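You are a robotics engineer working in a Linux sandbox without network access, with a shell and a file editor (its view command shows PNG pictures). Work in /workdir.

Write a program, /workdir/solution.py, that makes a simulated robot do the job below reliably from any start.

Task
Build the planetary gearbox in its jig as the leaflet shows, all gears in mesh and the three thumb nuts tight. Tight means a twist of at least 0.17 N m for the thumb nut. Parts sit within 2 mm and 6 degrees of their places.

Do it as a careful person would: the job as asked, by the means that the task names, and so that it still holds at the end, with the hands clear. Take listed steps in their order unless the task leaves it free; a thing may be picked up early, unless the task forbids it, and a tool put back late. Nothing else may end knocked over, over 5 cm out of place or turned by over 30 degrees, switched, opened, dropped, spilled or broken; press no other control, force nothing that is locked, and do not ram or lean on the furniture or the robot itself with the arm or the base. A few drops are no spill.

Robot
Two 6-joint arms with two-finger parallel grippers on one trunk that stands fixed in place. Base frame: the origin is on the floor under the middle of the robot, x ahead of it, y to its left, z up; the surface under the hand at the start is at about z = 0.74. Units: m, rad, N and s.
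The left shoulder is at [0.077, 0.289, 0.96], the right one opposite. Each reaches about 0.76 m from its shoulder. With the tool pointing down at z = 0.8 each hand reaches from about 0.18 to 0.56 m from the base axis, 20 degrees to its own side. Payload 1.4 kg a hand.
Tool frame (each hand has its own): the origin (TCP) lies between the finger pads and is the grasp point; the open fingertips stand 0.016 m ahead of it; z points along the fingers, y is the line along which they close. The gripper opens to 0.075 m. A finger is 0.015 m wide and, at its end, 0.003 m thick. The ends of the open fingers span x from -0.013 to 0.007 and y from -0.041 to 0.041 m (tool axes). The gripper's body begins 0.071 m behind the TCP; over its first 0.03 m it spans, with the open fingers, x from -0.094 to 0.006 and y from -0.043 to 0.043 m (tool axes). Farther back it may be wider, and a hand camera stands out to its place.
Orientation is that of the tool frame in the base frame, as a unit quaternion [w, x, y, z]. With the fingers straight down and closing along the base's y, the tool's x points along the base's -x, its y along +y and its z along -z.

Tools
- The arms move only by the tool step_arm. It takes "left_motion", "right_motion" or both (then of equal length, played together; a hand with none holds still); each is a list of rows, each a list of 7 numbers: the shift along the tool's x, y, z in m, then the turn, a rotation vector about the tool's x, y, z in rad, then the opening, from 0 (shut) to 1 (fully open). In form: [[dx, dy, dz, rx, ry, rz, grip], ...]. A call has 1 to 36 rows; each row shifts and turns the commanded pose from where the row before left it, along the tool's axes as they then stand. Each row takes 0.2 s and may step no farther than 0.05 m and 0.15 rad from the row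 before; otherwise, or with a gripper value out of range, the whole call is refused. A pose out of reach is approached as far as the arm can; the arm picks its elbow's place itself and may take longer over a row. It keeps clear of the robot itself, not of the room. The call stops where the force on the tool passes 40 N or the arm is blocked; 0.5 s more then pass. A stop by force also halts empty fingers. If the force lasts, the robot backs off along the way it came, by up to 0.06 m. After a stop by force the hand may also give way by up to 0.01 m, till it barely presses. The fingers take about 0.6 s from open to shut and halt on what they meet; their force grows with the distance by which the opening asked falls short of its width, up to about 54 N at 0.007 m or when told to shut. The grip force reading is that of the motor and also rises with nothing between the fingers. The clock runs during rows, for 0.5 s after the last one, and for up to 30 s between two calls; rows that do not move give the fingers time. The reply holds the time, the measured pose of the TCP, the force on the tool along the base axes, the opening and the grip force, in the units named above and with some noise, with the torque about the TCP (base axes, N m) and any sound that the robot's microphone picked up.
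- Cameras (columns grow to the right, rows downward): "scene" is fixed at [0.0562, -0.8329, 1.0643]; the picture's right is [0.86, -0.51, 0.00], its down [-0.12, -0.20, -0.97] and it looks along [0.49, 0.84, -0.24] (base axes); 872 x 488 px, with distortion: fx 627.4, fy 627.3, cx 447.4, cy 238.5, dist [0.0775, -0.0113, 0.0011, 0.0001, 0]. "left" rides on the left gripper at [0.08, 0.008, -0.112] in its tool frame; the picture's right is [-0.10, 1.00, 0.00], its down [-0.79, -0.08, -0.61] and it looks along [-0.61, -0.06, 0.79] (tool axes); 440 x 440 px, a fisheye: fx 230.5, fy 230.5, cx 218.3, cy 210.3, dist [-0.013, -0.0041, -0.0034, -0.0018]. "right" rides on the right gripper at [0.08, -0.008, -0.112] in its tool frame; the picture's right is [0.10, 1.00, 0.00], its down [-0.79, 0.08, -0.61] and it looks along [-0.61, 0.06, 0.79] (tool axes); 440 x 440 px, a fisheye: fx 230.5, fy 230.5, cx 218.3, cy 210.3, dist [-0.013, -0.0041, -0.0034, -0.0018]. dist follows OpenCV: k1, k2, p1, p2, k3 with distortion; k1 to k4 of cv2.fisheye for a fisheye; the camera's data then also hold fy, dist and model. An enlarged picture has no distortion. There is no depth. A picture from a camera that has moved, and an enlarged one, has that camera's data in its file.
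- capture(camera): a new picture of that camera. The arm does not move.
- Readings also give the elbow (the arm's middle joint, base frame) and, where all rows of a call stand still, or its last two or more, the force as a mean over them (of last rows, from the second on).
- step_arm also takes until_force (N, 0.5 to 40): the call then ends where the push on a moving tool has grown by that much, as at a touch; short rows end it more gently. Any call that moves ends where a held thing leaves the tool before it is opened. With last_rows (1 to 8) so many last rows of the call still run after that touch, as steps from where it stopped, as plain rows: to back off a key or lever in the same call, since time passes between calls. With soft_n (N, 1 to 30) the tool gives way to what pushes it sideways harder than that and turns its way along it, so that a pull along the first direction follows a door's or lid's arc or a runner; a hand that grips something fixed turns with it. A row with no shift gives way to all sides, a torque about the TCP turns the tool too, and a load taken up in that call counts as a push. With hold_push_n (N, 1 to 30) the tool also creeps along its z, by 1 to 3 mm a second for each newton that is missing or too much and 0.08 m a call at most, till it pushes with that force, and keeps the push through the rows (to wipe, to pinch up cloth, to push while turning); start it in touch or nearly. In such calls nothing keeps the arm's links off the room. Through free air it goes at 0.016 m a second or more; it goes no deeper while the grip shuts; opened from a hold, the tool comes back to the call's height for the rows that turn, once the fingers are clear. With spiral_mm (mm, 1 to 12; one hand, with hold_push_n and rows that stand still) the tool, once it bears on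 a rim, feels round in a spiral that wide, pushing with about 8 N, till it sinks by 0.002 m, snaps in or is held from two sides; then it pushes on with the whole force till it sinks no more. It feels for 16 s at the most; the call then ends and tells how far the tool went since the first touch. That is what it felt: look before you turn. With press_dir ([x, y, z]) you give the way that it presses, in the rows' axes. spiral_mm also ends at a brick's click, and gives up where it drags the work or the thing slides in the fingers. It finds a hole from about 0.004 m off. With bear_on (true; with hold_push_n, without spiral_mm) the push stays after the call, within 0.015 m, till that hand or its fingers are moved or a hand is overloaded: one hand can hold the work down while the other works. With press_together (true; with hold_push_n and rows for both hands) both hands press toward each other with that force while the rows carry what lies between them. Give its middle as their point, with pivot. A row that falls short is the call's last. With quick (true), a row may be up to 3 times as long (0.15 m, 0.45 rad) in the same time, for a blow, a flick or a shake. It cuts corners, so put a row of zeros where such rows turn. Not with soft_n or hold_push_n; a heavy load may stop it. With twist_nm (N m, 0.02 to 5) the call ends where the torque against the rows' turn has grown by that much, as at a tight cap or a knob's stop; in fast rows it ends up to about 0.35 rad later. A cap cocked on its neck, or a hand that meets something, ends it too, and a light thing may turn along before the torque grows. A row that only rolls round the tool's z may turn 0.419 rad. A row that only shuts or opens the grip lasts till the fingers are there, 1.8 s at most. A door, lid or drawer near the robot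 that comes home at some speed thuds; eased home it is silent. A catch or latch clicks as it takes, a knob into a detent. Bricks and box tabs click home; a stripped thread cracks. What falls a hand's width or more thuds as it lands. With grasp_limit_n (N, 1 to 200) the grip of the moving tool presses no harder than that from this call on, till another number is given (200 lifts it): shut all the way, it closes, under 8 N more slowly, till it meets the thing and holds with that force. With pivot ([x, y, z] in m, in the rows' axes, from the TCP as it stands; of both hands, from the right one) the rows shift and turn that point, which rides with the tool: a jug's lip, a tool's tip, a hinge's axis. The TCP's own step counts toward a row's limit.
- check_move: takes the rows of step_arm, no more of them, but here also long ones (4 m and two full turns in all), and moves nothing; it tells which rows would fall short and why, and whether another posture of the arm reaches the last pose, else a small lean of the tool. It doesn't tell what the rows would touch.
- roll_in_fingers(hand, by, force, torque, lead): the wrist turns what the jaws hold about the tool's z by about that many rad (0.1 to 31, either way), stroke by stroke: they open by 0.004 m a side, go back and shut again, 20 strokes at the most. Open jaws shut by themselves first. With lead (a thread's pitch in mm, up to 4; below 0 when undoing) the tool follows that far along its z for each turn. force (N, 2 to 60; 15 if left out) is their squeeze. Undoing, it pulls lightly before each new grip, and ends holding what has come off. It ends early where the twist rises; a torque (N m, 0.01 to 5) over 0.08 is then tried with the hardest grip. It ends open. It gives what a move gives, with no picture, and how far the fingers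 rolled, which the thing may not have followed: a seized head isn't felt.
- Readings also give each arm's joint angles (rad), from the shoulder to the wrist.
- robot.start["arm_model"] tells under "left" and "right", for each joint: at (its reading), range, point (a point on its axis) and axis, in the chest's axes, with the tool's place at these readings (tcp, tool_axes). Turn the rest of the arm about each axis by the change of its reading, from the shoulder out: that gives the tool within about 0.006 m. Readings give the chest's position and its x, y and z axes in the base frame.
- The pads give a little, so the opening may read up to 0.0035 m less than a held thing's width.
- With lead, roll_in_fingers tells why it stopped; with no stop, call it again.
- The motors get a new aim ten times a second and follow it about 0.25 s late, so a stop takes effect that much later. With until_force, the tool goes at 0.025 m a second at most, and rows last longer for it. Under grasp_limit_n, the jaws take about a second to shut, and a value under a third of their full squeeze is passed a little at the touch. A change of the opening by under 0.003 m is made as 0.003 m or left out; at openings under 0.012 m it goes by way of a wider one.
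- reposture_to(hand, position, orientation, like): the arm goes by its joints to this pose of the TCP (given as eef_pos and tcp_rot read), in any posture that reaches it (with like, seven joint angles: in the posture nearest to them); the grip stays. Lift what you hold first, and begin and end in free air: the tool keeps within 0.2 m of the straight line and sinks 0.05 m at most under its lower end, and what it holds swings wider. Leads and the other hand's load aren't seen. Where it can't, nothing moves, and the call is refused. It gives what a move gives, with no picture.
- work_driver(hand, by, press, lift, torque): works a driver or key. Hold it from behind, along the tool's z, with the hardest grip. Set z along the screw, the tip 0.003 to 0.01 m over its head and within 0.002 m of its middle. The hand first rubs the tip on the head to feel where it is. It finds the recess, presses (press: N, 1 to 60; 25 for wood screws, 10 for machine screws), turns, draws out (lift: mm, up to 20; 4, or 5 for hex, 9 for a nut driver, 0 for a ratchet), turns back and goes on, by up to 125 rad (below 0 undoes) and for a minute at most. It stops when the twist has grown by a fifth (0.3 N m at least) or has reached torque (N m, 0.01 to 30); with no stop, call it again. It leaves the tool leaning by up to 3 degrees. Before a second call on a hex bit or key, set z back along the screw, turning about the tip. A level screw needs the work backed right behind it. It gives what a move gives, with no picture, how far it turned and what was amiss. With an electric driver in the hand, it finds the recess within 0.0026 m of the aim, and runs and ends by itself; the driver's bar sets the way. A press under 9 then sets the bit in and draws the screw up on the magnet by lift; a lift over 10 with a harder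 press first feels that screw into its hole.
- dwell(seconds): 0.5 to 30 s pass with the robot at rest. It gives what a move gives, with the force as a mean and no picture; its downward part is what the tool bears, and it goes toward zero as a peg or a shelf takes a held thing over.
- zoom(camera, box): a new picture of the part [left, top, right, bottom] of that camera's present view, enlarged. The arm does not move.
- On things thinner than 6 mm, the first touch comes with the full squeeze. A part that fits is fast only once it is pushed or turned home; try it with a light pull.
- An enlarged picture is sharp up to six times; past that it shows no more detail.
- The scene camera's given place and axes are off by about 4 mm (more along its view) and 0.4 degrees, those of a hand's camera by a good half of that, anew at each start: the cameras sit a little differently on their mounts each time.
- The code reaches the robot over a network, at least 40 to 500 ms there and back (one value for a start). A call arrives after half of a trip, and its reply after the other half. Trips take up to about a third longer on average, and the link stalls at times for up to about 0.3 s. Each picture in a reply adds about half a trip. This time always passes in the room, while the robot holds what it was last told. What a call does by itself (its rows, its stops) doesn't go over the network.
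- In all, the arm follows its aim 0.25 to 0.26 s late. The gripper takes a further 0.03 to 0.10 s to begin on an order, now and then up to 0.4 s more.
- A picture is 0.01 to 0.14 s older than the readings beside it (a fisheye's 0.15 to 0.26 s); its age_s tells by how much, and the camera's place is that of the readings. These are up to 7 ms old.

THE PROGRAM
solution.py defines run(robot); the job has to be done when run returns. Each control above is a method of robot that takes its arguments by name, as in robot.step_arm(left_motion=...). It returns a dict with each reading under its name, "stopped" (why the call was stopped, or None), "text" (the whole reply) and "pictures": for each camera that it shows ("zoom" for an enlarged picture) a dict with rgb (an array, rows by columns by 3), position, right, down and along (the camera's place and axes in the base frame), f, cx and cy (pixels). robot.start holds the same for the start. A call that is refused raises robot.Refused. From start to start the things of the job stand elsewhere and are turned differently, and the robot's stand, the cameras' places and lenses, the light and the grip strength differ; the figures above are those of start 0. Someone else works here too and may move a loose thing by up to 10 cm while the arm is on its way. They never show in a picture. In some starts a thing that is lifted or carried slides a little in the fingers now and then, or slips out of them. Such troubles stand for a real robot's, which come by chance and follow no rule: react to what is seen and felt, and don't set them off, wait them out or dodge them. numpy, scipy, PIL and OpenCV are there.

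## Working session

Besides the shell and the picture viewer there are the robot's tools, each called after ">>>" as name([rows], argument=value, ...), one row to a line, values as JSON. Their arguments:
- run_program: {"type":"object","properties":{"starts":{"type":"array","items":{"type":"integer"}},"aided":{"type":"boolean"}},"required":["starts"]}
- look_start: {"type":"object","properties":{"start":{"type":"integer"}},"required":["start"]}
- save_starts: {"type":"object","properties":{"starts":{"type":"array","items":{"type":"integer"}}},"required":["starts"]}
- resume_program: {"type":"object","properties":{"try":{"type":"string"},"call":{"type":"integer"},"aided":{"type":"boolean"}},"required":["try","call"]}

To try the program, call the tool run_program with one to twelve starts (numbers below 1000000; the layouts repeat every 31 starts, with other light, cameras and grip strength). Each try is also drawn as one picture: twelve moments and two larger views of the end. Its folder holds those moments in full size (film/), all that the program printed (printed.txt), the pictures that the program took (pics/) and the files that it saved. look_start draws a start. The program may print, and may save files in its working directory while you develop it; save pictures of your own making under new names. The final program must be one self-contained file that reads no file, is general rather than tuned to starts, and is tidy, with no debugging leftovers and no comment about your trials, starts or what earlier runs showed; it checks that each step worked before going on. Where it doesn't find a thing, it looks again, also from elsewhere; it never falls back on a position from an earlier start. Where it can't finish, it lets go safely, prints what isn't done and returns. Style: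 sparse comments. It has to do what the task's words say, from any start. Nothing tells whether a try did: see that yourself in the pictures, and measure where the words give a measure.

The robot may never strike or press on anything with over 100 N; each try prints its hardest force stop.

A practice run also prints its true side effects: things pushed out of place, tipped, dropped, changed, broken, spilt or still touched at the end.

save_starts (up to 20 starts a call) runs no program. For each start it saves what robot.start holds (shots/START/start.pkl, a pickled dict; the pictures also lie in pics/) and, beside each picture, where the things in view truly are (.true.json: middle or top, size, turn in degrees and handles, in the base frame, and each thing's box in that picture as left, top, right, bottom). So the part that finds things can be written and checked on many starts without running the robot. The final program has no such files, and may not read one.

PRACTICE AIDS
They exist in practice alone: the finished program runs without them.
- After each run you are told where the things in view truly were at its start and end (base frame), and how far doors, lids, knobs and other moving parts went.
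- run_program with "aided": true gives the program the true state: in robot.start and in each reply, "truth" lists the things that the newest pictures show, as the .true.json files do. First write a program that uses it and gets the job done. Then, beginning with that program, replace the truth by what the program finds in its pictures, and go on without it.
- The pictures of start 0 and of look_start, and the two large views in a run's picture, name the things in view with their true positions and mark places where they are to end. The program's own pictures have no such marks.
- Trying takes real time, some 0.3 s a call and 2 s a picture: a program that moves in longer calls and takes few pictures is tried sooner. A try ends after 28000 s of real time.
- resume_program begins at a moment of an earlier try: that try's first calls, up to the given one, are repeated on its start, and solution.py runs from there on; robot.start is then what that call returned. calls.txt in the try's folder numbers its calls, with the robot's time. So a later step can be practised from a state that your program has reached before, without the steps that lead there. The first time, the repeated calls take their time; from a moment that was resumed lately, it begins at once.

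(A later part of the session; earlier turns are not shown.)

>>> run_program(starts=[2,3,8,9,21,24,28,29], aided=true)

```text
start 2: the program ran to its end; ended at 140 s after 85 calls; force stops 0; side effects: none; picture: runs/010_start2/film.png
truly, at the start (base frame, m): output bearing middle [0.407, -0.267, 0.758], turned 76.0 degrees; output carrier middle [0.518, -0.129, 0.774], turned -78.0 degrees; middle carrier middle [0.43, -0.177, 0.77], turned -110.0 degrees; middle sun gear middle [0.271, -0.074, 0.75], turned 121.0 degrees; input sun gear middle [0.408, -0.38, 0.751], turned 130.0 degrees; planet gear middle [0.294, 0.256, 0.753], turned 105.0 degrees; planet gear middle [0.356, 0.185, 0.76], turned -103.0 degrees; planet gear middle [0.307, 0.124, 0.76], turned -95.0 degrees; planet gear middle [0.353, 0.266, 0.76], turned -83.0 degrees; planet gear middle [0.4, 0.269, 0.76], turned -103.0 degrees; planet gear middle [0.345, 0.365, 0.76], turned 123.0 degrees; ring gear middle [0.505, 0.331, 0.764], turned -129.0 degrees; ring gear middle [0.506, 0.169, 0.764], turned -94.0 degrees; gearbox spider middle [0.513, -0.258, 0.767], turned -82.0 degrees; hand crank middle [0.304, 0.002, 0.768], turned -55.0 degrees; thumb nut middle [0.322, -0.211, 0.761], turned 3.0 degrees
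truly, at the end (base frame, m): output bearing middle [0.407, -0.267, 0.758], turned 76.0 degrees; output carrier middle [0.518, -0.129, 0.774], turned -78.0 degrees; middle carrier middle [0.43, -0.177, 0.77], turned -110.0 degrees; middle sun gear middle [0.271, -0.074, 0.75], turned 121.0 degrees; input sun gear middle [0.408, -0.38, 0.751], turned 130.0 degrees; planet gear middle [0.294, 0.256, 0.753], turned 105.0 degrees; planet gear middle [0.356, 0.185, 0.76], turned -103.0 degrees; planet gear middle [0.307, 0.124, 0.76], turned -95.0 degrees; planet gear middle [0.353, 0.266, 0.76], turned -83.0 degrees; planet gear middle [0.4, 0.269, 0.76], turned -103.0 degrees; planet gear middle [0.345, 0.365, 0.76], turned 123.0 degrees; ring gear middle [0.505, 0.331, 0.764], turned -129.0 degrees; ring gear middle [0.506, 0.169, 0.764], turned -94.0 degrees; gearbox spider middle [0.513, -0.258, 0.767], turned -82.0 degrees; hand crank middle [0.304, 0.002, 0.768], turned -55.0 degrees; thumb nut middle [0.322, -0.211, 0.761], turned 3.0 degrees
[  76.7] 9 resid [1.33 1.08 0.79 0.26 0.22 0.16]
[  76.7] 9 resid [1.48 1.47 0.83 0.22 0.35 0.17]
[ 139.3] cpu 6.09 16 16 [4.88 0.19 0.  ]

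start 3: the program ran to its end; ended at 135 s after 85 calls; force stops 0; side effects: none; picture: runs/010_start3/film.png
truly, at the start (base frame, m): output bearing middle [0.381, -0.203, 0.758], turned -110.0 degrees; output carrier middle [0.596, -0.199, 0.772], turned 76.0 degrees; middle carrier middle [0.48, -0.277, 0.77], turned -110.0 degrees; middle sun gear middle [0.339, -0.301, 0.759], turned -127.0 degrees; input sun gear middle [0.374, -0.023, 0.77], turned 175.0 degrees; planet gear middle [0.53, 0.292, 0.746], turned -82.0 degrees; planet gear middle [0.402, 0.237, 0.76], turned -93.0 degrees; planet gear middle [0.441, 0.037, 0.76], turned 98.0 degrees; planet gear middle [0.347, 0.243, 0.754], turned 59.0 degrees; planet gear middle [0.347, 0.027, 0.754], turned 156.0 degrees; planet gear middle [0.428, 0.106, 0.76], turned 124.0 degrees; ring gear middle [0.556, 0.206, 0.764], turned -84.0 degrees; ring gear middle [0.556, 0.069, 0.764], turned -94.0 degrees; gearbox spider middle [0.563, -0.358, 0.767], turned -82.0 degrees; hand crank middle [0.473, -0.386, 0.768], turned -85.0 degrees; thumb nut middle [0.358, -0.106, 0.761], turned -8.0 degrees
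truly, at the end (base frame, m): output bearing middle [0.381, -0.203, 0.758], turned -110.0 degrees; output carrier middle [0.596, -0.199, 0.772], turned 76.0 degrees; middle carrier middle [0.48, -0.277, 0.77], turned -110.0 degrees; middle sun gear middle [0.339, -0.301, 0.759], turned -127.0 degrees; input sun gear middle [0.374, -0.023, 0.77], turned 175.0 degrees; planet gear middle [0.53, 0.292, 0.746], turned -82.0 degrees; planet gear middle [0.402, 0.237, 0.76], turned -93.0 degrees; planet gear middle [0.441, 0.037, 0.76], turned 98.0 degrees; planet gear middle [0.347, 0.243, 0.754], turned 59.0 degrees; planet gear middle [0.347, 0.027, 0.754], turned 156.0 degrees; planet gear middle [0.428, 0.106, 0.76], turned 124.0 degrees; ring gear middle [0.556, 0.206, 0.764], turned -84.0 degrees; ring gear middle [0.556, 0.069, 0.764], turned -94.0 degrees; gearbox spider middle [0.563, -0.358, 0.767], turned -82.0 degrees; hand crank middle [0.473, -0.386, 0.768], turned -85.0 degrees; thumb nut middle [0.358, -0.106, 0.761], turned -8.0 degrees
[  73.8] 9 resid [0.77 0.92 0.44 0.15 0.15 0.1 ]
[  73.8] 9 resid [0.59 0.87 0.54 0.14 0.19 0.11]
[ 134.3] cpu 6.06 16 16 [ 7.32 -0.7   0.  ]

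start 8: the program ran to its end; ended at 132 s after 87 calls; force stops 0; side effects: none; picture: runs/010_start8/film.png
truly, at the start (base frame, m): output bearing middle [0.515, -0.092, 0.758], turned -90.0 degrees; output carrier middle [0.658, -0.135, 0.772], turned 1.0 degrees; middle carrier middle [0.53, -0.177, 0.77], turned -110.0 degrees; middle sun gear middle [0.421, -0.104, 0.768], turned 174.0 degrees; input sun gear middle [0.464, -0.157, 0.77], turned 11.0 degrees; planet gear middle [0.439, 0.104, 0.76], turned -96.0 degrees; planet gear middle [0.411, 0.274, 0.76], turned -39.0 degrees; planet gear middle [0.498, 0.367, 0.76], turned -92.0 degrees; planet gear middle [0.412, 0.39, 0.746], turned -18.0 degrees; planet gear middle [0.393, -0.001, 0.753], turned 91.0 degrees; planet gear middle [0.429, 0.206, 0.76], turned -178.0 degrees; ring gear middle [0.66, 0.362, 0.76], turned -61.0 degrees; ring gear middle [0.614, 0.194, 0.764], turned -148.0 degrees; gearbox spider middle [0.613, -0.258, 0.767], turned -82.0 degrees; hand crank middle [0.371, -0.27, 0.749], turned -99.0 degrees; thumb nut middle [0.395, -0.054, 0.75], turned -29.0 degrees
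truly, at the end (base frame, m): output bearing middle [0.515, -0.092, 0.758], turned -90.0 degrees; output carrier middle [0.658, -0.135, 0.772], turned 1.0 degrees; middle carrier middle [0.53, -0.177, 0.77], turned -110.0 degrees; middle sun gear middle [0.421, -0.104, 0.768], turned 174.0 degrees; input sun gear middle [0.464, -0.157, 0.77], turned 11.0 degrees; planet gear middle [0.439, 0.104, 0.76], turned -96.0 degrees; planet gear middle [0.411, 0.274, 0.76], turned -39.0 degrees; planet gear middle [0.498, 0.367, 0.76], turned -92.0 degrees; planet gear middle [0.412, 0.39, 0.746], turned -18.0 degrees; planet gear middle [0.393, -0.001, 0.753], turned 91.0 degrees; planet gear middle [0.429, 0.206, 0.76], turned -178.0 degrees; ring gear middle [0.66, 0.362, 0.76], turned -61.0 degrees; ring gear middle [0.614, 0.194, 0.764], turned -148.0 degrees; gearbox spider middle [0.613, -0.258, 0.767], turned -82.0 degrees; hand crank middle [0.371, -0.27, 0.749], turned -99.0 degrees; thumb nut middle [0.395, -0.054, 0.75], turned -29.0 degrees
[  71.3] 9 resid [1.1  1.38 0.64 0.32 0.2  0.17]
[  71.3] 9 resid [0.9  0.75 0.61 0.14 0.17 0.21]
[ 132.2] cpu 6.07 16 16 [-9.18  6.12  0.  ]

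start 9: the program ran to its end; ended at 129 s after 90 calls; force stops 0; side effects: none; picture: runs/010_start9/film.png
truly, at the start (base frame, m): output bearing middle [0.457, -0.013, 0.758], turned 126.0 degrees; output carrier middle [0.692, -0.188, 0.766], turned -6.0 degrees; middle carrier middle [0.58, -0.277, 0.77], turned -110.0 degrees; middle sun gear middle [0.439, -0.353, 0.759], turned -161.0 degrees; input sun gear middle [0.605, -0.194, 0.77], turned 108.0 degrees; planet gear middle [0.56, 0.28, 0.753], turned 163.0 degrees; planet gear middle [0.486, -0.07, 0.76], turned 162.0 degrees; planet gear middle [0.52, 0.177, 0.76], turned -64.0 degrees; planet gear middle [0.492, 0.238, 0.76], turned -83.0 degrees; planet gear middle [0.566, 0.022, 0.76], turned -68.0 degrees; planet gear middle [0.517, 0.07, 0.76], turned 121.0 degrees; ring gear middle [0.663, 0.28, 0.762], turned 153.0 degrees; ring gear middle [0.681, 0.062, 0.764], turned -169.0 degrees; gearbox spider middle [0.663, -0.358, 0.767], turned -82.0 degrees; hand crank middle [0.527, -0.45, 0.762], turned 90.0 degrees; thumb nut middle [0.445, -0.313, 0.75], turned 103.0 degrees
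truly, at the end (base frame, m): output bearing middle [0.457, -0.013, 0.758], turned 126.0 degrees; output carrier middle [0.692, -0.188, 0.766], turned -6.0 degrees; middle carrier middle [0.58, -0.277, 0.77], turned -110.0 degrees; middle sun gear middle [0.439, -0.353, 0.759], turned -161.0 degrees; input sun gear middle [0.605, -0.194, 0.77], turned 108.0 degrees; planet gear middle [0.56, 0.28, 0.753], turned 163.0 degrees; planet gear middle [0.486, -0.07, 0.76], turned 162.0 degrees; planet gear middle [0.52, 0.177, 0.76], turned -64.0 degrees; planet gear middle [0.492, 0.238, 0.76], turned -83.0 degrees; planet gear middle [0.566, 0.022, 0.76], turned -68.0 degrees; planet gear middle [0.517, 0.07, 0.76], turned 121.0 degrees; ring gear middle [0.663, 0.28, 0.762], turned 153.0 degrees; ring gear middle [0.681, 0.062, 0.764], turned -169.0 degrees; gearbox spider middle [0.663, -0.358, 0.767], turned -82.0 degrees; hand crank middle [0.527, -0.45, 0.762], turned 90.0 degrees; thumb nut middle [0.445, -0.313, 0.75], turned 103.0 degrees
[  59.3] 9 resid [1.16 1.42 0.54 0.19 0.17 0.15]
[  59.3] 9 resid [1.36 1.37 0.81 0.24 0.25 0.21]
[ 128.7] cpu 6.05 16 16 [-3.94  5.39  0.  ]

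start 21: the program ran to its end; ended at 120 s after 82 calls; force stops 0; side effects: none; picture: runs/010_start21/film.png
truly, at the start (base frame, m): output bearing middle [0.497, -0.495, 0.744], turned 63.0 degrees; output carrier middle [0.653, -0.212, 0.772], turned 108.0 degrees; middle carrier middle [0.53, -0.327, 0.77], turned -110.0 degrees; middle sun gear middle [0.488, 0.033, 0.768], turned 168.0 degrees; input sun gear middle [0.446, -0.219, 0.77], turned -143.0 degrees; planet gear middle [0.443, 0.239, 0.746], turned -131.0 degrees; planet gear middle [0.508, 0.105, 0.76], turned 96.0 degrees; planet gear middle [0.408, 0.04, 0.76], turned -86.0 degrees; planet gear middle [0.559, 0.121, 0.76], turned 27.0 degrees; planet gear middle [0.427, -0.158, 0.76], turned -109.0 degrees; planet gear middle [0.392, -0.054, 0.753], turned 91.0 degrees; ring gear middle [0.554, 0.224, 0.764], turned -17.0 degrees; ring gear middle [0.606, 0.019, 0.764], turned -94.0 degrees; gearbox spider middle [0.613, -0.408, 0.767], turned -82.0 degrees; hand crank middle [0.515, -0.438, 0.768], turned 55.0 degrees; thumb nut middle [0.436, -0.489, 0.752], turned 117.0 degrees
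truly, at the end (base frame, m): output carrier middle [0.653, -0.212, 0.772], turned 108.0 degrees; middle carrier middle [0.53, -0.327, 0.77], turned -110.0 degrees; middle sun gear middle [0.488, 0.033, 0.768], turned 168.0 degrees; input sun gear middle [0.446, -0.219, 0.77], turned -143.0 degrees; planet gear middle [0.443, 0.239, 0.746], turned -131.0 degrees; planet gear middle [0.508, 0.105, 0.76], turned 96.0 degrees; planet gear middle [0.408, 0.04, 0.76], turned -86.0 degrees; planet gear middle [0.559, 0.121, 0.76], turned 27.0 degrees; planet gear middle [0.427, -0.158, 0.76], turned -109.0 degrees; planet gear middle [0.392, -0.054, 0.753], turned 91.0 degrees; ring gear middle [0.554, 0.224, 0.764], turned -17.0 degrees; ring gear middle [0.606, 0.019, 0.764], turned -94.0 degrees; gearbox spider middle [0.613, -0.408, 0.767], turned -82.0 degrees; hand crank middle [0.515, -0.438, 0.768], turned 55.0 degrees; thumb nut middle [0.436, -0.489, 0.752], turned 117.0 degrees; thumb nut middle [0.506, -0.256, 0.761], turned 87.0 degrees
[  69.2] 9 resid [0.75 1.06 0.38 0.16 0.13 0.12]
[  69.2] 9 resid [0.76 1.04 0.71 0.18 0.17 0.13]
[ 119.7] cpu 6.07 16 16 [-12.97   1.2    0.  ]

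start 24: the program ran to its end; ended at 149 s after 91 calls; force stops 0; side effects: none; picture: runs/010_start24/film.png
truly, at the start (base frame, m): output bearing middle [0.398, -0.104, 0.752], turned -80.0 degrees; output carrier middle [0.639, -0.163, 0.773], turned 104.0 degrees; middle carrier middle [0.53, -0.227, 0.77], turned -110.0 degrees; middle sun gear middle [0.439, -0.28, 0.768], turned 80.0 degrees; input sun gear middle [0.354, -0.214, 0.751], turned 73.0 degrees; planet gear middle [0.433, 0.308, 0.76], turned -175.0 degrees; planet gear middle [0.394, 0.203, 0.753], turned -90.0 degrees; planet gear middle [0.415, 0.02, 0.76], turned 143.0 degrees; planet gear middle [0.408, 0.256, 0.76], turned 74.0 degrees; planet gear middle [0.496, 0.339, 0.746], turned -20.0 degrees; planet gear middle [0.393, 0.135, 0.752], turned 53.0 degrees; ring gear middle [0.681, 0.267, 0.763], turned 36.0 degrees; ring gear middle [0.61, 0.128, 0.764], turned 0.0 degrees; gearbox spider middle [0.613, -0.308, 0.767], turned -82.0 degrees; hand crank middle [0.499, -0.329, 0.768], turned 31.0 degrees; thumb nut middle [0.542, -0.406, 0.747], turned 117.0 degrees
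truly, at the end (base frame, m): output bearing middle [0.398, -0.104, 0.752], turned -80.0 degrees; output carrier middle [0.639, -0.163, 0.773], turned 104.0 degrees; middle carrier middle [0.53, -0.227, 0.77], turned -110.0 degrees; middle sun gear middle [0.439, -0.28, 0.768], turned 80.0 degrees; input sun gear middle [0.354, -0.214, 0.751], turned 73.0 degrees; planet gear middle [0.433, 0.308, 0.76], turned -175.0 degrees; planet gear middle [0.394, 0.203, 0.753], turned -90.0 degrees; planet gear middle [0.415, 0.02, 0.76], turned 143.0 degrees; planet gear middle [0.408, 0.256, 0.76], turned 74.0 degrees; planet gear middle [0.496, 0.339, 0.746], turned -20.0 degrees; planet gear middle [0.393, 0.135, 0.752], turned 53.0 degrees; ring gear middle [0.681, 0.267, 0.763], turned 36.0 degrees; ring gear middle [0.61, 0.128, 0.764], turned 0.0 degrees; gearbox spider middle [0.613, -0.308, 0.767], turned -82.0 degrees; hand crank middle [0.499, -0.329, 0.768], turned 31.0 degrees; thumb nut middle [0.542, -0.406, 0.747], turned 117.0 degrees
[  79.2] 9 resid [1.18 1.32 0.72 0.21 0.2  0.24]
[  79.2] 9 resid [1.5  1.78 1.12 0.4  0.42 0.14]
[ 148.2] cpu 6.32 16 16 [-4.97  2.5   0.  ]

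start 28: the program ran to its end; ended at 133 s after 83 calls; force stops 0; side effects: none; picture: runs/010_start28/film.png
truly, at the start (base frame, m): output bearing middle [0.539, -0.435, 0.753], turned -6.0 degrees; output carrier middle [0.643, -0.231, 0.772], turned 137.0 degrees; middle carrier middle [0.53, -0.277, 0.77], turned -110.0 degrees; middle sun gear middle [0.489, -0.358, 0.768], turned 101.0 degrees; input sun gear middle [0.556, -0.209, 0.77], turned -14.0 degrees; planet gear middle [0.479, 0.024, 0.76], turned -97.0 degrees; planet gear middle [0.45, 0.083, 0.76], turned 50.0 degrees; planet gear middle [0.519, 0.069, 0.76], turned 82.0 degrees; planet gear middle [0.456, 0.292, 0.746], turned -10.0 degrees; planet gear middle [0.505, 0.295, 0.746], turned 11.0 degrees; planet gear middle [0.406, -0.069, 0.76], turned 179.0 degrees; ring gear middle [0.628, 0.284, 0.761], turned 84.0 degrees; ring gear middle [0.621, 0.14, 0.764], turned -170.0 degrees; gearbox spider middle [0.613, -0.358, 0.767], turned -82.0 degrees; hand crank middle [0.413, -0.379, 0.768], turned -122.0 degrees; thumb nut middle [0.503, -0.207, 0.761], turned 43.0 degrees
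truly, at the end (base frame, m): output bearing middle [0.539, -0.435, 0.753], turned -6.0 degrees; output carrier middle [0.643, -0.231, 0.772], turned 137.0 degrees; middle carrier middle [0.53, -0.277, 0.77], turned -110.0 degrees; middle sun gear middle [0.489, -0.358, 0.768], turned 101.0 degrees; input sun gear middle [0.556, -0.209, 0.77], turned -14.0 degrees; planet gear middle [0.479, 0.024, 0.76], turned -97.0 degrees; planet gear middle [0.45, 0.083, 0.76], turned 50.0 degrees; planet gear middle [0.519, 0.069, 0.76], turned 82.0 degrees; planet gear middle [0.456, 0.292, 0.746], turned -10.0 degrees; planet gear middle [0.505, 0.295, 0.746], turned 11.0 degrees; planet gear middle [0.406, -0.069, 0.76], turned 179.0 degrees; ring gear middle [0.628, 0.284, 0.761], turned 84.0 degrees; ring gear middle [0.621, 0.14, 0.764], turned -170.0 degrees; gearbox spider middle [0.613, -0.358, 0.767], turned -82.0 degrees; hand crank middle [0.413, -0.379, 0.768], turned -122.0 degrees; thumb nut middle [0.503, -0.207, 0.761], turned 43.0 degrees
[  71.9] 9 resid [1.04 0.8  0.57 0.07 0.15 0.14]
[  71.9] 9 resid [1.34 1.97 0.81 0.35 0.22 0.17]
[ 132.8] cpu 5.83 16 16 [11.42 -5.99  0.  ]

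start 29: the program ran to its end; ended at 125 s after 87 calls; force stops 0; side effects: none; picture: runs/010_start29/film.png
truly, at the start (base frame, m): output bearing middle [0.546, -0.18, 0.758], turned -103.0 degrees; output carrier middle [0.618, -0.229, 0.774], turned -78.0 degrees; middle carrier middle [0.53, -0.277, 0.77], turned -110.0 degrees; middle sun gear middle [0.414, -0.125, 0.768], turned 95.0 degrees; input sun gear middle [0.362, -0.276, 0.751], turned -89.0 degrees; planet gear middle [0.431, 0.206, 0.76], turned 141.0 degrees; planet gear middle [0.554, 0.289, 0.746], turned -2.0 degrees; planet gear middle [0.423, 0.024, 0.76], turned 88.0 degrees; planet gear middle [0.396, 0.263, 0.753], turned 80.0 degrees; planet gear middle [0.498, 0.067, 0.76], turned -48.0 degrees; planet gear middle [0.506, 0.295, 0.746], turned -134.0 degrees; ring gear middle [0.675, 0.254, 0.76], turned -138.0 degrees; ring gear middle [0.605, 0.105, 0.764], turned 6.0 degrees; gearbox spider middle [0.613, -0.358, 0.767], turned -82.0 degrees; hand crank middle [0.497, -0.449, 0.754], turned 152.0 degrees; thumb nut middle [0.514, -0.383, 0.761], turned 62.0 degrees
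truly, at the end (base frame, m): output bearing middle [0.546, -0.18, 0.758], turned -103.0 degrees; output carrier middle [0.618, -0.229, 0.774], turned -78.0 degrees; middle carrier middle [0.53, -0.277, 0.77], turned -110.0 degrees; middle sun gear middle [0.414, -0.125, 0.768], turned 95.0 degrees; input sun gear middle [0.362, -0.276, 0.751], turned -89.0 degrees; planet gear middle [0.431, 0.206, 0.76], turned 141.0 degrees; planet gear middle [0.554, 0.289, 0.746], turned -2.0 degrees; planet gear middle [0.423, 0.024, 0.76], turned 88.0 degrees; planet gear middle [0.396, 0.263, 0.753], turned 80.0 degrees; planet gear middle [0.498, 0.067, 0.76], turned -48.0 degrees; planet gear middle [0.506, 0.295, 0.746], turned -134.0 degrees; ring gear middle [0.675, 0.254, 0.76], turned -138.0 degrees; ring gear middle [0.605, 0.105, 0.764], turned 6.0 degrees; gearbox spider middle [0.613, -0.358, 0.767], turned -82.0 degrees; hand crank middle [0.497, -0.449, 0.754], turned 152.0 degrees; thumb nut middle [0.514, -0.383, 0.761], turned 62.0 degrees
[  66.4] 9 resid [1.43 0.68 1.   0.15 0.2  0.15]
[  66.4] 9 resid [1.   1.04 0.62 0.14 0.15 0.13]
[ 124.9] cpu 5.86 16 16 [ 4.94 16.45  0.  ]
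```

```bash
cd /workdir && ls -la . src dev && wc -l src/*.py && cat src/a_geom.py src/b_mesh.py
```

```text
.:
total 84
drwxr-xr-x  8 agent agent  4096 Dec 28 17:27 .
drwxr-xr-x 22 root  root   4096 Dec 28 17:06 ..
drwxr-xr-x  2 agent agent  4096 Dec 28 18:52 dev
drwxr-xr-x  2 agent agent  4096 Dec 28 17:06 pics
drwxr-xr-x 22 agent agent  4096 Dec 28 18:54 runs
drwxr-xr-x 39 agent agent  4096 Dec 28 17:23 shots
-rw-r--r--  1 agent agent 50032 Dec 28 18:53 solution.py
drwxr-xr-x  2 agent agent  4096 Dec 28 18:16 src
drwxr-xr-x  3 agent agent  4096 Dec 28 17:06 start0

dev:
total 5304
drwxr-xr-x 2 agent agent    4096 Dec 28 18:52 .
drwxr-xr-x 8 agent agent    4096 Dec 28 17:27 ..
-rw-r--r-- 1 agent agent 2028490 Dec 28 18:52 a.png
-rw-r--r-- 1 agent agent 3020479 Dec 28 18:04 b.png
-rw-r--r-- 1 agent agent    4054 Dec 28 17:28 base0.py
-rwxr-xr-x 1 agent agent     125 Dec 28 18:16 build.sh
-rw-r--r-- 1 agent agent    2630 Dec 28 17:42 cal0.pkl
-rw-r--r-- 1 agent agent    2278 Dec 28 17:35 calib.py
-rw-r--r-- 1 agent agent    1142 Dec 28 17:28 exp1.py
-rw-r--r-- 1 agent agent    2315 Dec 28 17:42 exp2.py
-rw-r--r-- 1 agent agent    2343 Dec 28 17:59 exp3.py
-rw-r--r-- 1 agent agent    1812 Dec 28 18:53 exp4.py
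-rw-r--r-- 1 agent agent     760 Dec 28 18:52 hook.py
-rw-r--r-- 1 agent agent  230584 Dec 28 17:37 jigposes.pkl
-rw-r--r-- 1 agent agent    4293 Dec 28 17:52 models.py
-rw-r--r-- 1 agent agent     941 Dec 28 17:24 mont.py
-rw-r--r-- 1 agent agent     862 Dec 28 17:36 t1.py
-rw-r--r-- 1 agent agent     458 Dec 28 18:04 t10.py
-rw-r--r-- 1 agent agent    2281 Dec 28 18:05 t11.py
-rw-r--r-- 1 agent agent     399 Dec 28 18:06 t12.py
-rw-r--r-- 1 agent agent    1879 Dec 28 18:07 t13.py
-rw-r--r-- 1 agent agent    1608 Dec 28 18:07 t14.py
-rw-r--r-- 1 agent agent     443 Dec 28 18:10 t15.py
-rw-r--r-- 1 agent agent     535 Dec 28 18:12 t16.py
-rw-r--r-- 1 agent agent     238 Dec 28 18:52 t17.py
-rw-r--r-- 1 agent agent    1035 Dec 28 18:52 t18.py
-rw-r--r-- 1 agent agent    1041 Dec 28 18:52 t19.py
-rw-r--r-- 1 agent agent    1514 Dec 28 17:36 t2.py
-rw-r--r-- 1 agent agent    2287 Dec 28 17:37 t3.py
-rw-r--r-- 1 agent agent    1589 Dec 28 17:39 t4.py
-rw-r--r-- 1 agent agent    2399 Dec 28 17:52 t5.py
-rw-r--r-- 1 agent agent     494 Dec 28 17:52 t6.py
-rw-r--r-- 1 agent agent     671 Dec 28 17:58 t7.py
-rw-r--r-- 1 agent agent     692 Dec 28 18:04 t8.py
-rw-r--r-- 1 agent agent     458 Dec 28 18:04 t9.py
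-rw-r--r-- 1 agent agent     660 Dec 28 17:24 truth.py
-rw-r--r-- 1 agent agent     649 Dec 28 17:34 vis.py

src:
total 72
drwxr-xr-x 2 agent agent  4096 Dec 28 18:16 .
drwxr-xr-x 8 agent agent  4096 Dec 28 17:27 ..
-rw-r--r-- 1 agent agent  2734 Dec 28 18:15 a_geom.py
-rw-r--r-- 1 agent agent  4593 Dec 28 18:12 b_mesh.py
-rw-r--r-- 1 agent agent  7118 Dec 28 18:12 c_parts.py
-rw-r--r-- 1 agent agent 10286 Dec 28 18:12 d_view.py
-rw-r--r-- 1 agent agent  9546 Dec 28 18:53 e_arm.py
-rw-r--r-- 1 agent agent  4898 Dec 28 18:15 f_space.py
-rw-r--r-- 1 agent agent  8285 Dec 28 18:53 g_bench.py
  109 src/a_geom.py
   96 src/b_mesh.py
  144 src/c_parts.py
  212 src/d_view.py
  198 src/e_arm.py
  102 src/f_space.py
  160 src/g_bench.py
 1021 total
"""Builds the two-stage planetary gearbox in its jig, guided by the hand cameras."""
import itertools

import cv2
import numpy as np
from scipy.spatial.transform import Rotation

MM = 1e-3
DEG = np.pi / 180
EX, EY, EZ = np.eye(3)


class Trouble(Exception):
    """A step did not work out."""


# ---------------------------------------------------------------- rigid motions

def rot(v):
    return Rotation.from_rotvec(np.array(v, float)).as_matrix()


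def rotvec(R):
    return Rotation.from_matrix(np.array(R)).as_rotvec()


def pose(R=np.eye(3), p=(0, 0, 0)):
    T = np.zeros(np.broadcast_shapes(np.shape(R)[:-2], np.shape(p)[:-1]) + (4, 4))
    T[..., :3, :3], T[..., :3, 3], T[..., 3, 3] = R, p, 1
    return T


def inv(T):
    R = T[..., :3, :3].swapaxes(-1, -2)
    return pose(R, -(R @ T[..., :3, 3:])[..., 0])


def shift(x=0.0, y=0.0, z=0.0):
    return pose(p=(x, y, z))


def about(axis, angle):
    return rot(np.multiply.outer(angle, axis))


def spin(angle):
    return pose(about(EZ, angle))


def raised(T, height):
    return shift(z=height) @ T


def apply(T, points):
    return points @ T[:3, :3].T + T[:3, 3]


def moved(T, step):
    """T shifted by step[:3] and turned about its own origin by step[3:], in the outer axes."""
    return pose(rot(step[..., 3:]) @ T[..., :3, :3], T[..., :3, 3] + step[..., :3])


def between(A, B):
    turn = rotvec(B[..., :3, :3] @ A[..., :3, :3].swapaxes(-1, -2))
    return np.concatenate([B[..., :3, 3] - A[..., :3, 3], turn], -1)


def norm(v):
    return np.linalg.norm(v, axis=-1)


def unit(v):
    return v / np.maximum(norm(v), 1e-12)[..., None]


def wrap(angle, period=2 * np.pi):
    return (angle + period / 2) % period - period / 2


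def tilt_of(T):
    return np.arccos(np.clip(T[..., 2, 2], -1, 1))


def yaw_of(T):
    return np.arctan2(T[..., 1, 0] - T[..., 0, 1], T[..., 0, 0] + T[..., 1, 1])


def aligning(a, b):
    """The least rotation that takes direction a to b."""
    axis = np.cross(a, b)
    angle = np.arctan2(norm(axis), np.dot(a, b))
    if norm(axis) < 1e-9:
        axis = np.cross(a, EX if abs(a[0]) < 0.9 else EY)
    return rot(unit(axis) * angle)


def polar(radius, angle):
    return np.stack([radius * np.cos(angle), radius * np.sin(angle)], -1)


def leeway(shift_mm, tilt_deg, turn_deg, rise_mm=None):
    """How far a pose may be off, per axis."""
    rise_mm = shift_mm if rise_mm is None else rise_mm
    return np.array([shift_mm * MM, shift_mm * MM, rise_mm * MM, tilt_deg * DEG, tilt_deg * DEG, turn_deg * DEG])


def pointing(heading, pitch):
    """A tool that points down, leans by pitch toward the heading, and closes across it."""
    return about(EZ, heading) @ about(EY, -np.asarray(pitch)) @ np.diag([-1.0, 1, -1])


# ---------------------------------------------------------------- meshes (sizes in mm)

def circle(radius, n=24, at=(0, 0), phase=0.0):
    return polar(radius, phase + np.arange(n) * 2 * np.pi / n) + at


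def polygon(apothem, sides, n, at=(0, 0), phase=0.0):
    """A regular polygon given by n points, with a flat facing the phase."""
    angle = np.arange(n) * 2 * np.pi / n
    return polar(apothem / np.cos(wrap(angle, 2 * np.pi / sides)), angle + phase) + at


def mirrored(half, turn=0.0):
    half = np.array(half, float)
    return np.vstack([half * (1, -1), half[::-1]]) @ rot(EZ * turn)[:2, :2].T


def solid(*rings, skin='body'):
    """A closed surface through (outline, z) rings: up the outside, down the inside."""
    return np.array([np.c_[o, np.full(len(o), z)] for o, z in rings]) * MM, skin


def capped(*rings, skin='body'):
    first, last = [(o * 0 + o.mean(0), z) for o, z in (rings[0], rings[-1])]
    return solid(first, *rings, last, skin=skin)


def turned(profile, at=(0, 0), skin='body', n=24):
    return solid(*[(circle(r, n, at), z) for r, z in profile], skin=skin)


def slab(outline, z0, z1, skin='body'):
    return capped((outline, z0), (outline, z1), skin=skin)


def box(x0, x1, y0, y1, z0, z1, skin='body', turn=0.0):
    corners = np.array([(x0, y0), (x1, y0), (x1, y1), (x0, y1)], float)
    return slab(corners @ rot(EZ * turn)[:2, :2].T, z0, z1, skin)


def pin(radius, z0, z1, chamfer, at=(0, 0), skin='steel'):
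    return turned([(0, z0), (radius, z0), (radius, z1 - chamfer), (radius - chamfer, z1), (0, z1)], at, skin)


def holed(outer, hole, chamfer, height):
    middle = outer.mean(0)
    mouth = middle + (hole - middle) * (1 + chamfer / np.linalg.norm(hole - middle, axis=1).min())
    return solid((mouth, 0), (outer, 0), (outer, height), (mouth, height), (hole, height - chamfer), (hole, chamfer))


def ragged(counts):
    """For groups of the given sizes: each member's group and its place in it."""
    group = np.repeat(np.arange(len(counts)), counts)
    return group, np.arange(len(group)) - np.repeat(np.cumsum(counts) - counts, counts)


class Mesh:
    def __init__(self, solids):
        points, quads, edges, sides, skins, rounded = [], [], [], [], [], []
        for rings, skin in solids:
            r, n = rings.shape[:2]
            i = np.arange(r * n).reshape(r, n)
            after, above = np.roll(i, -1, 1), np.roll(i, -1, 0)
            base = sum(map(len, points))
            points.append(rings.reshape(-1, 3))
            quads.append(base + np.stack([i, after, np.roll(after, -1, 0), above], -1).reshape(-1, 4))
            edges += [base + np.stack([i, other], -1).reshape(-1, 2) for other in (after, above)]
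            sides += [base + np.stack([i, np.roll(i, 1, axis)], -1).reshape(-1, 2) for axis in (0, 1)]
            skins += [skin] * (r * n)
            rounded += [False] * (r * n) + [n > 10] * (r * n)
        self.points, self.quads, self.skins = np.vstack(points), np.vstack(quads), np.array(skins)
        corners = self.points[self.quads]
        area = np.cross(corners[:, 2] - corners[:, 0], corners[:, 3] - corners[:, 1]) / 2
        real = np.linalg.norm(area, axis=1) > 1e-11
        self.normals, self.middles = unit(area) * real[:, None], corners.mean(1)
        edges, sides = np.vstack(edges), np.vstack(sides)
        bend = np.einsum('ij,ij->i', self.normals[sides[:, 0]], self.normals[sides[:, 1]])
        length = np.linalg.norm(self.points[edges[:, 0]] - self.points[edges[:, 1]], axis=1)
        keep = (length > 1e-5) & (bend < 0.9999) & real[sides].all(1)
        self.edges, self.sides = edges[keep], sides[keep]
        self.sharp = (bend < np.where(rounded, 0.55, 0.85))[keep]
        self.middle = (self.points.min(0) + self.points.max(0)) / 2
        self.radius = np.linalg.norm(self.points - self.middle, axis=1).max()

    def surface(self, spacing):
        """Points all over the surface, one to each cube of that size."""
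        a, b, c, d = self.points[self.quads].transpose(1, 0, 2)
        across, along = (np.ceil(np.maximum(np.linalg.norm(p, axis=1), np.linalg.norm(q, axis=1)) / spacing * 1.3).astype(int) + 1
                         for p, q in ((b - a, c - d), (d - a, c - b)))
        k, place = ragged(across * along)
        u = (place % across[k] / np.maximum(across[k] - 1, 1))[:, None]
        v = (place // across[k] / np.maximum(along[k] - 1, 1))[:, None]
        points = (a[k] * (1 - u) + b[k] * u) * (1 - v) + (d[k] * (1 - u) + c[k] * u) * v
        return points[np.unique(np.round(points / spacing) @ (1, 1e4, 1e8), return_index=True)[1]]
```

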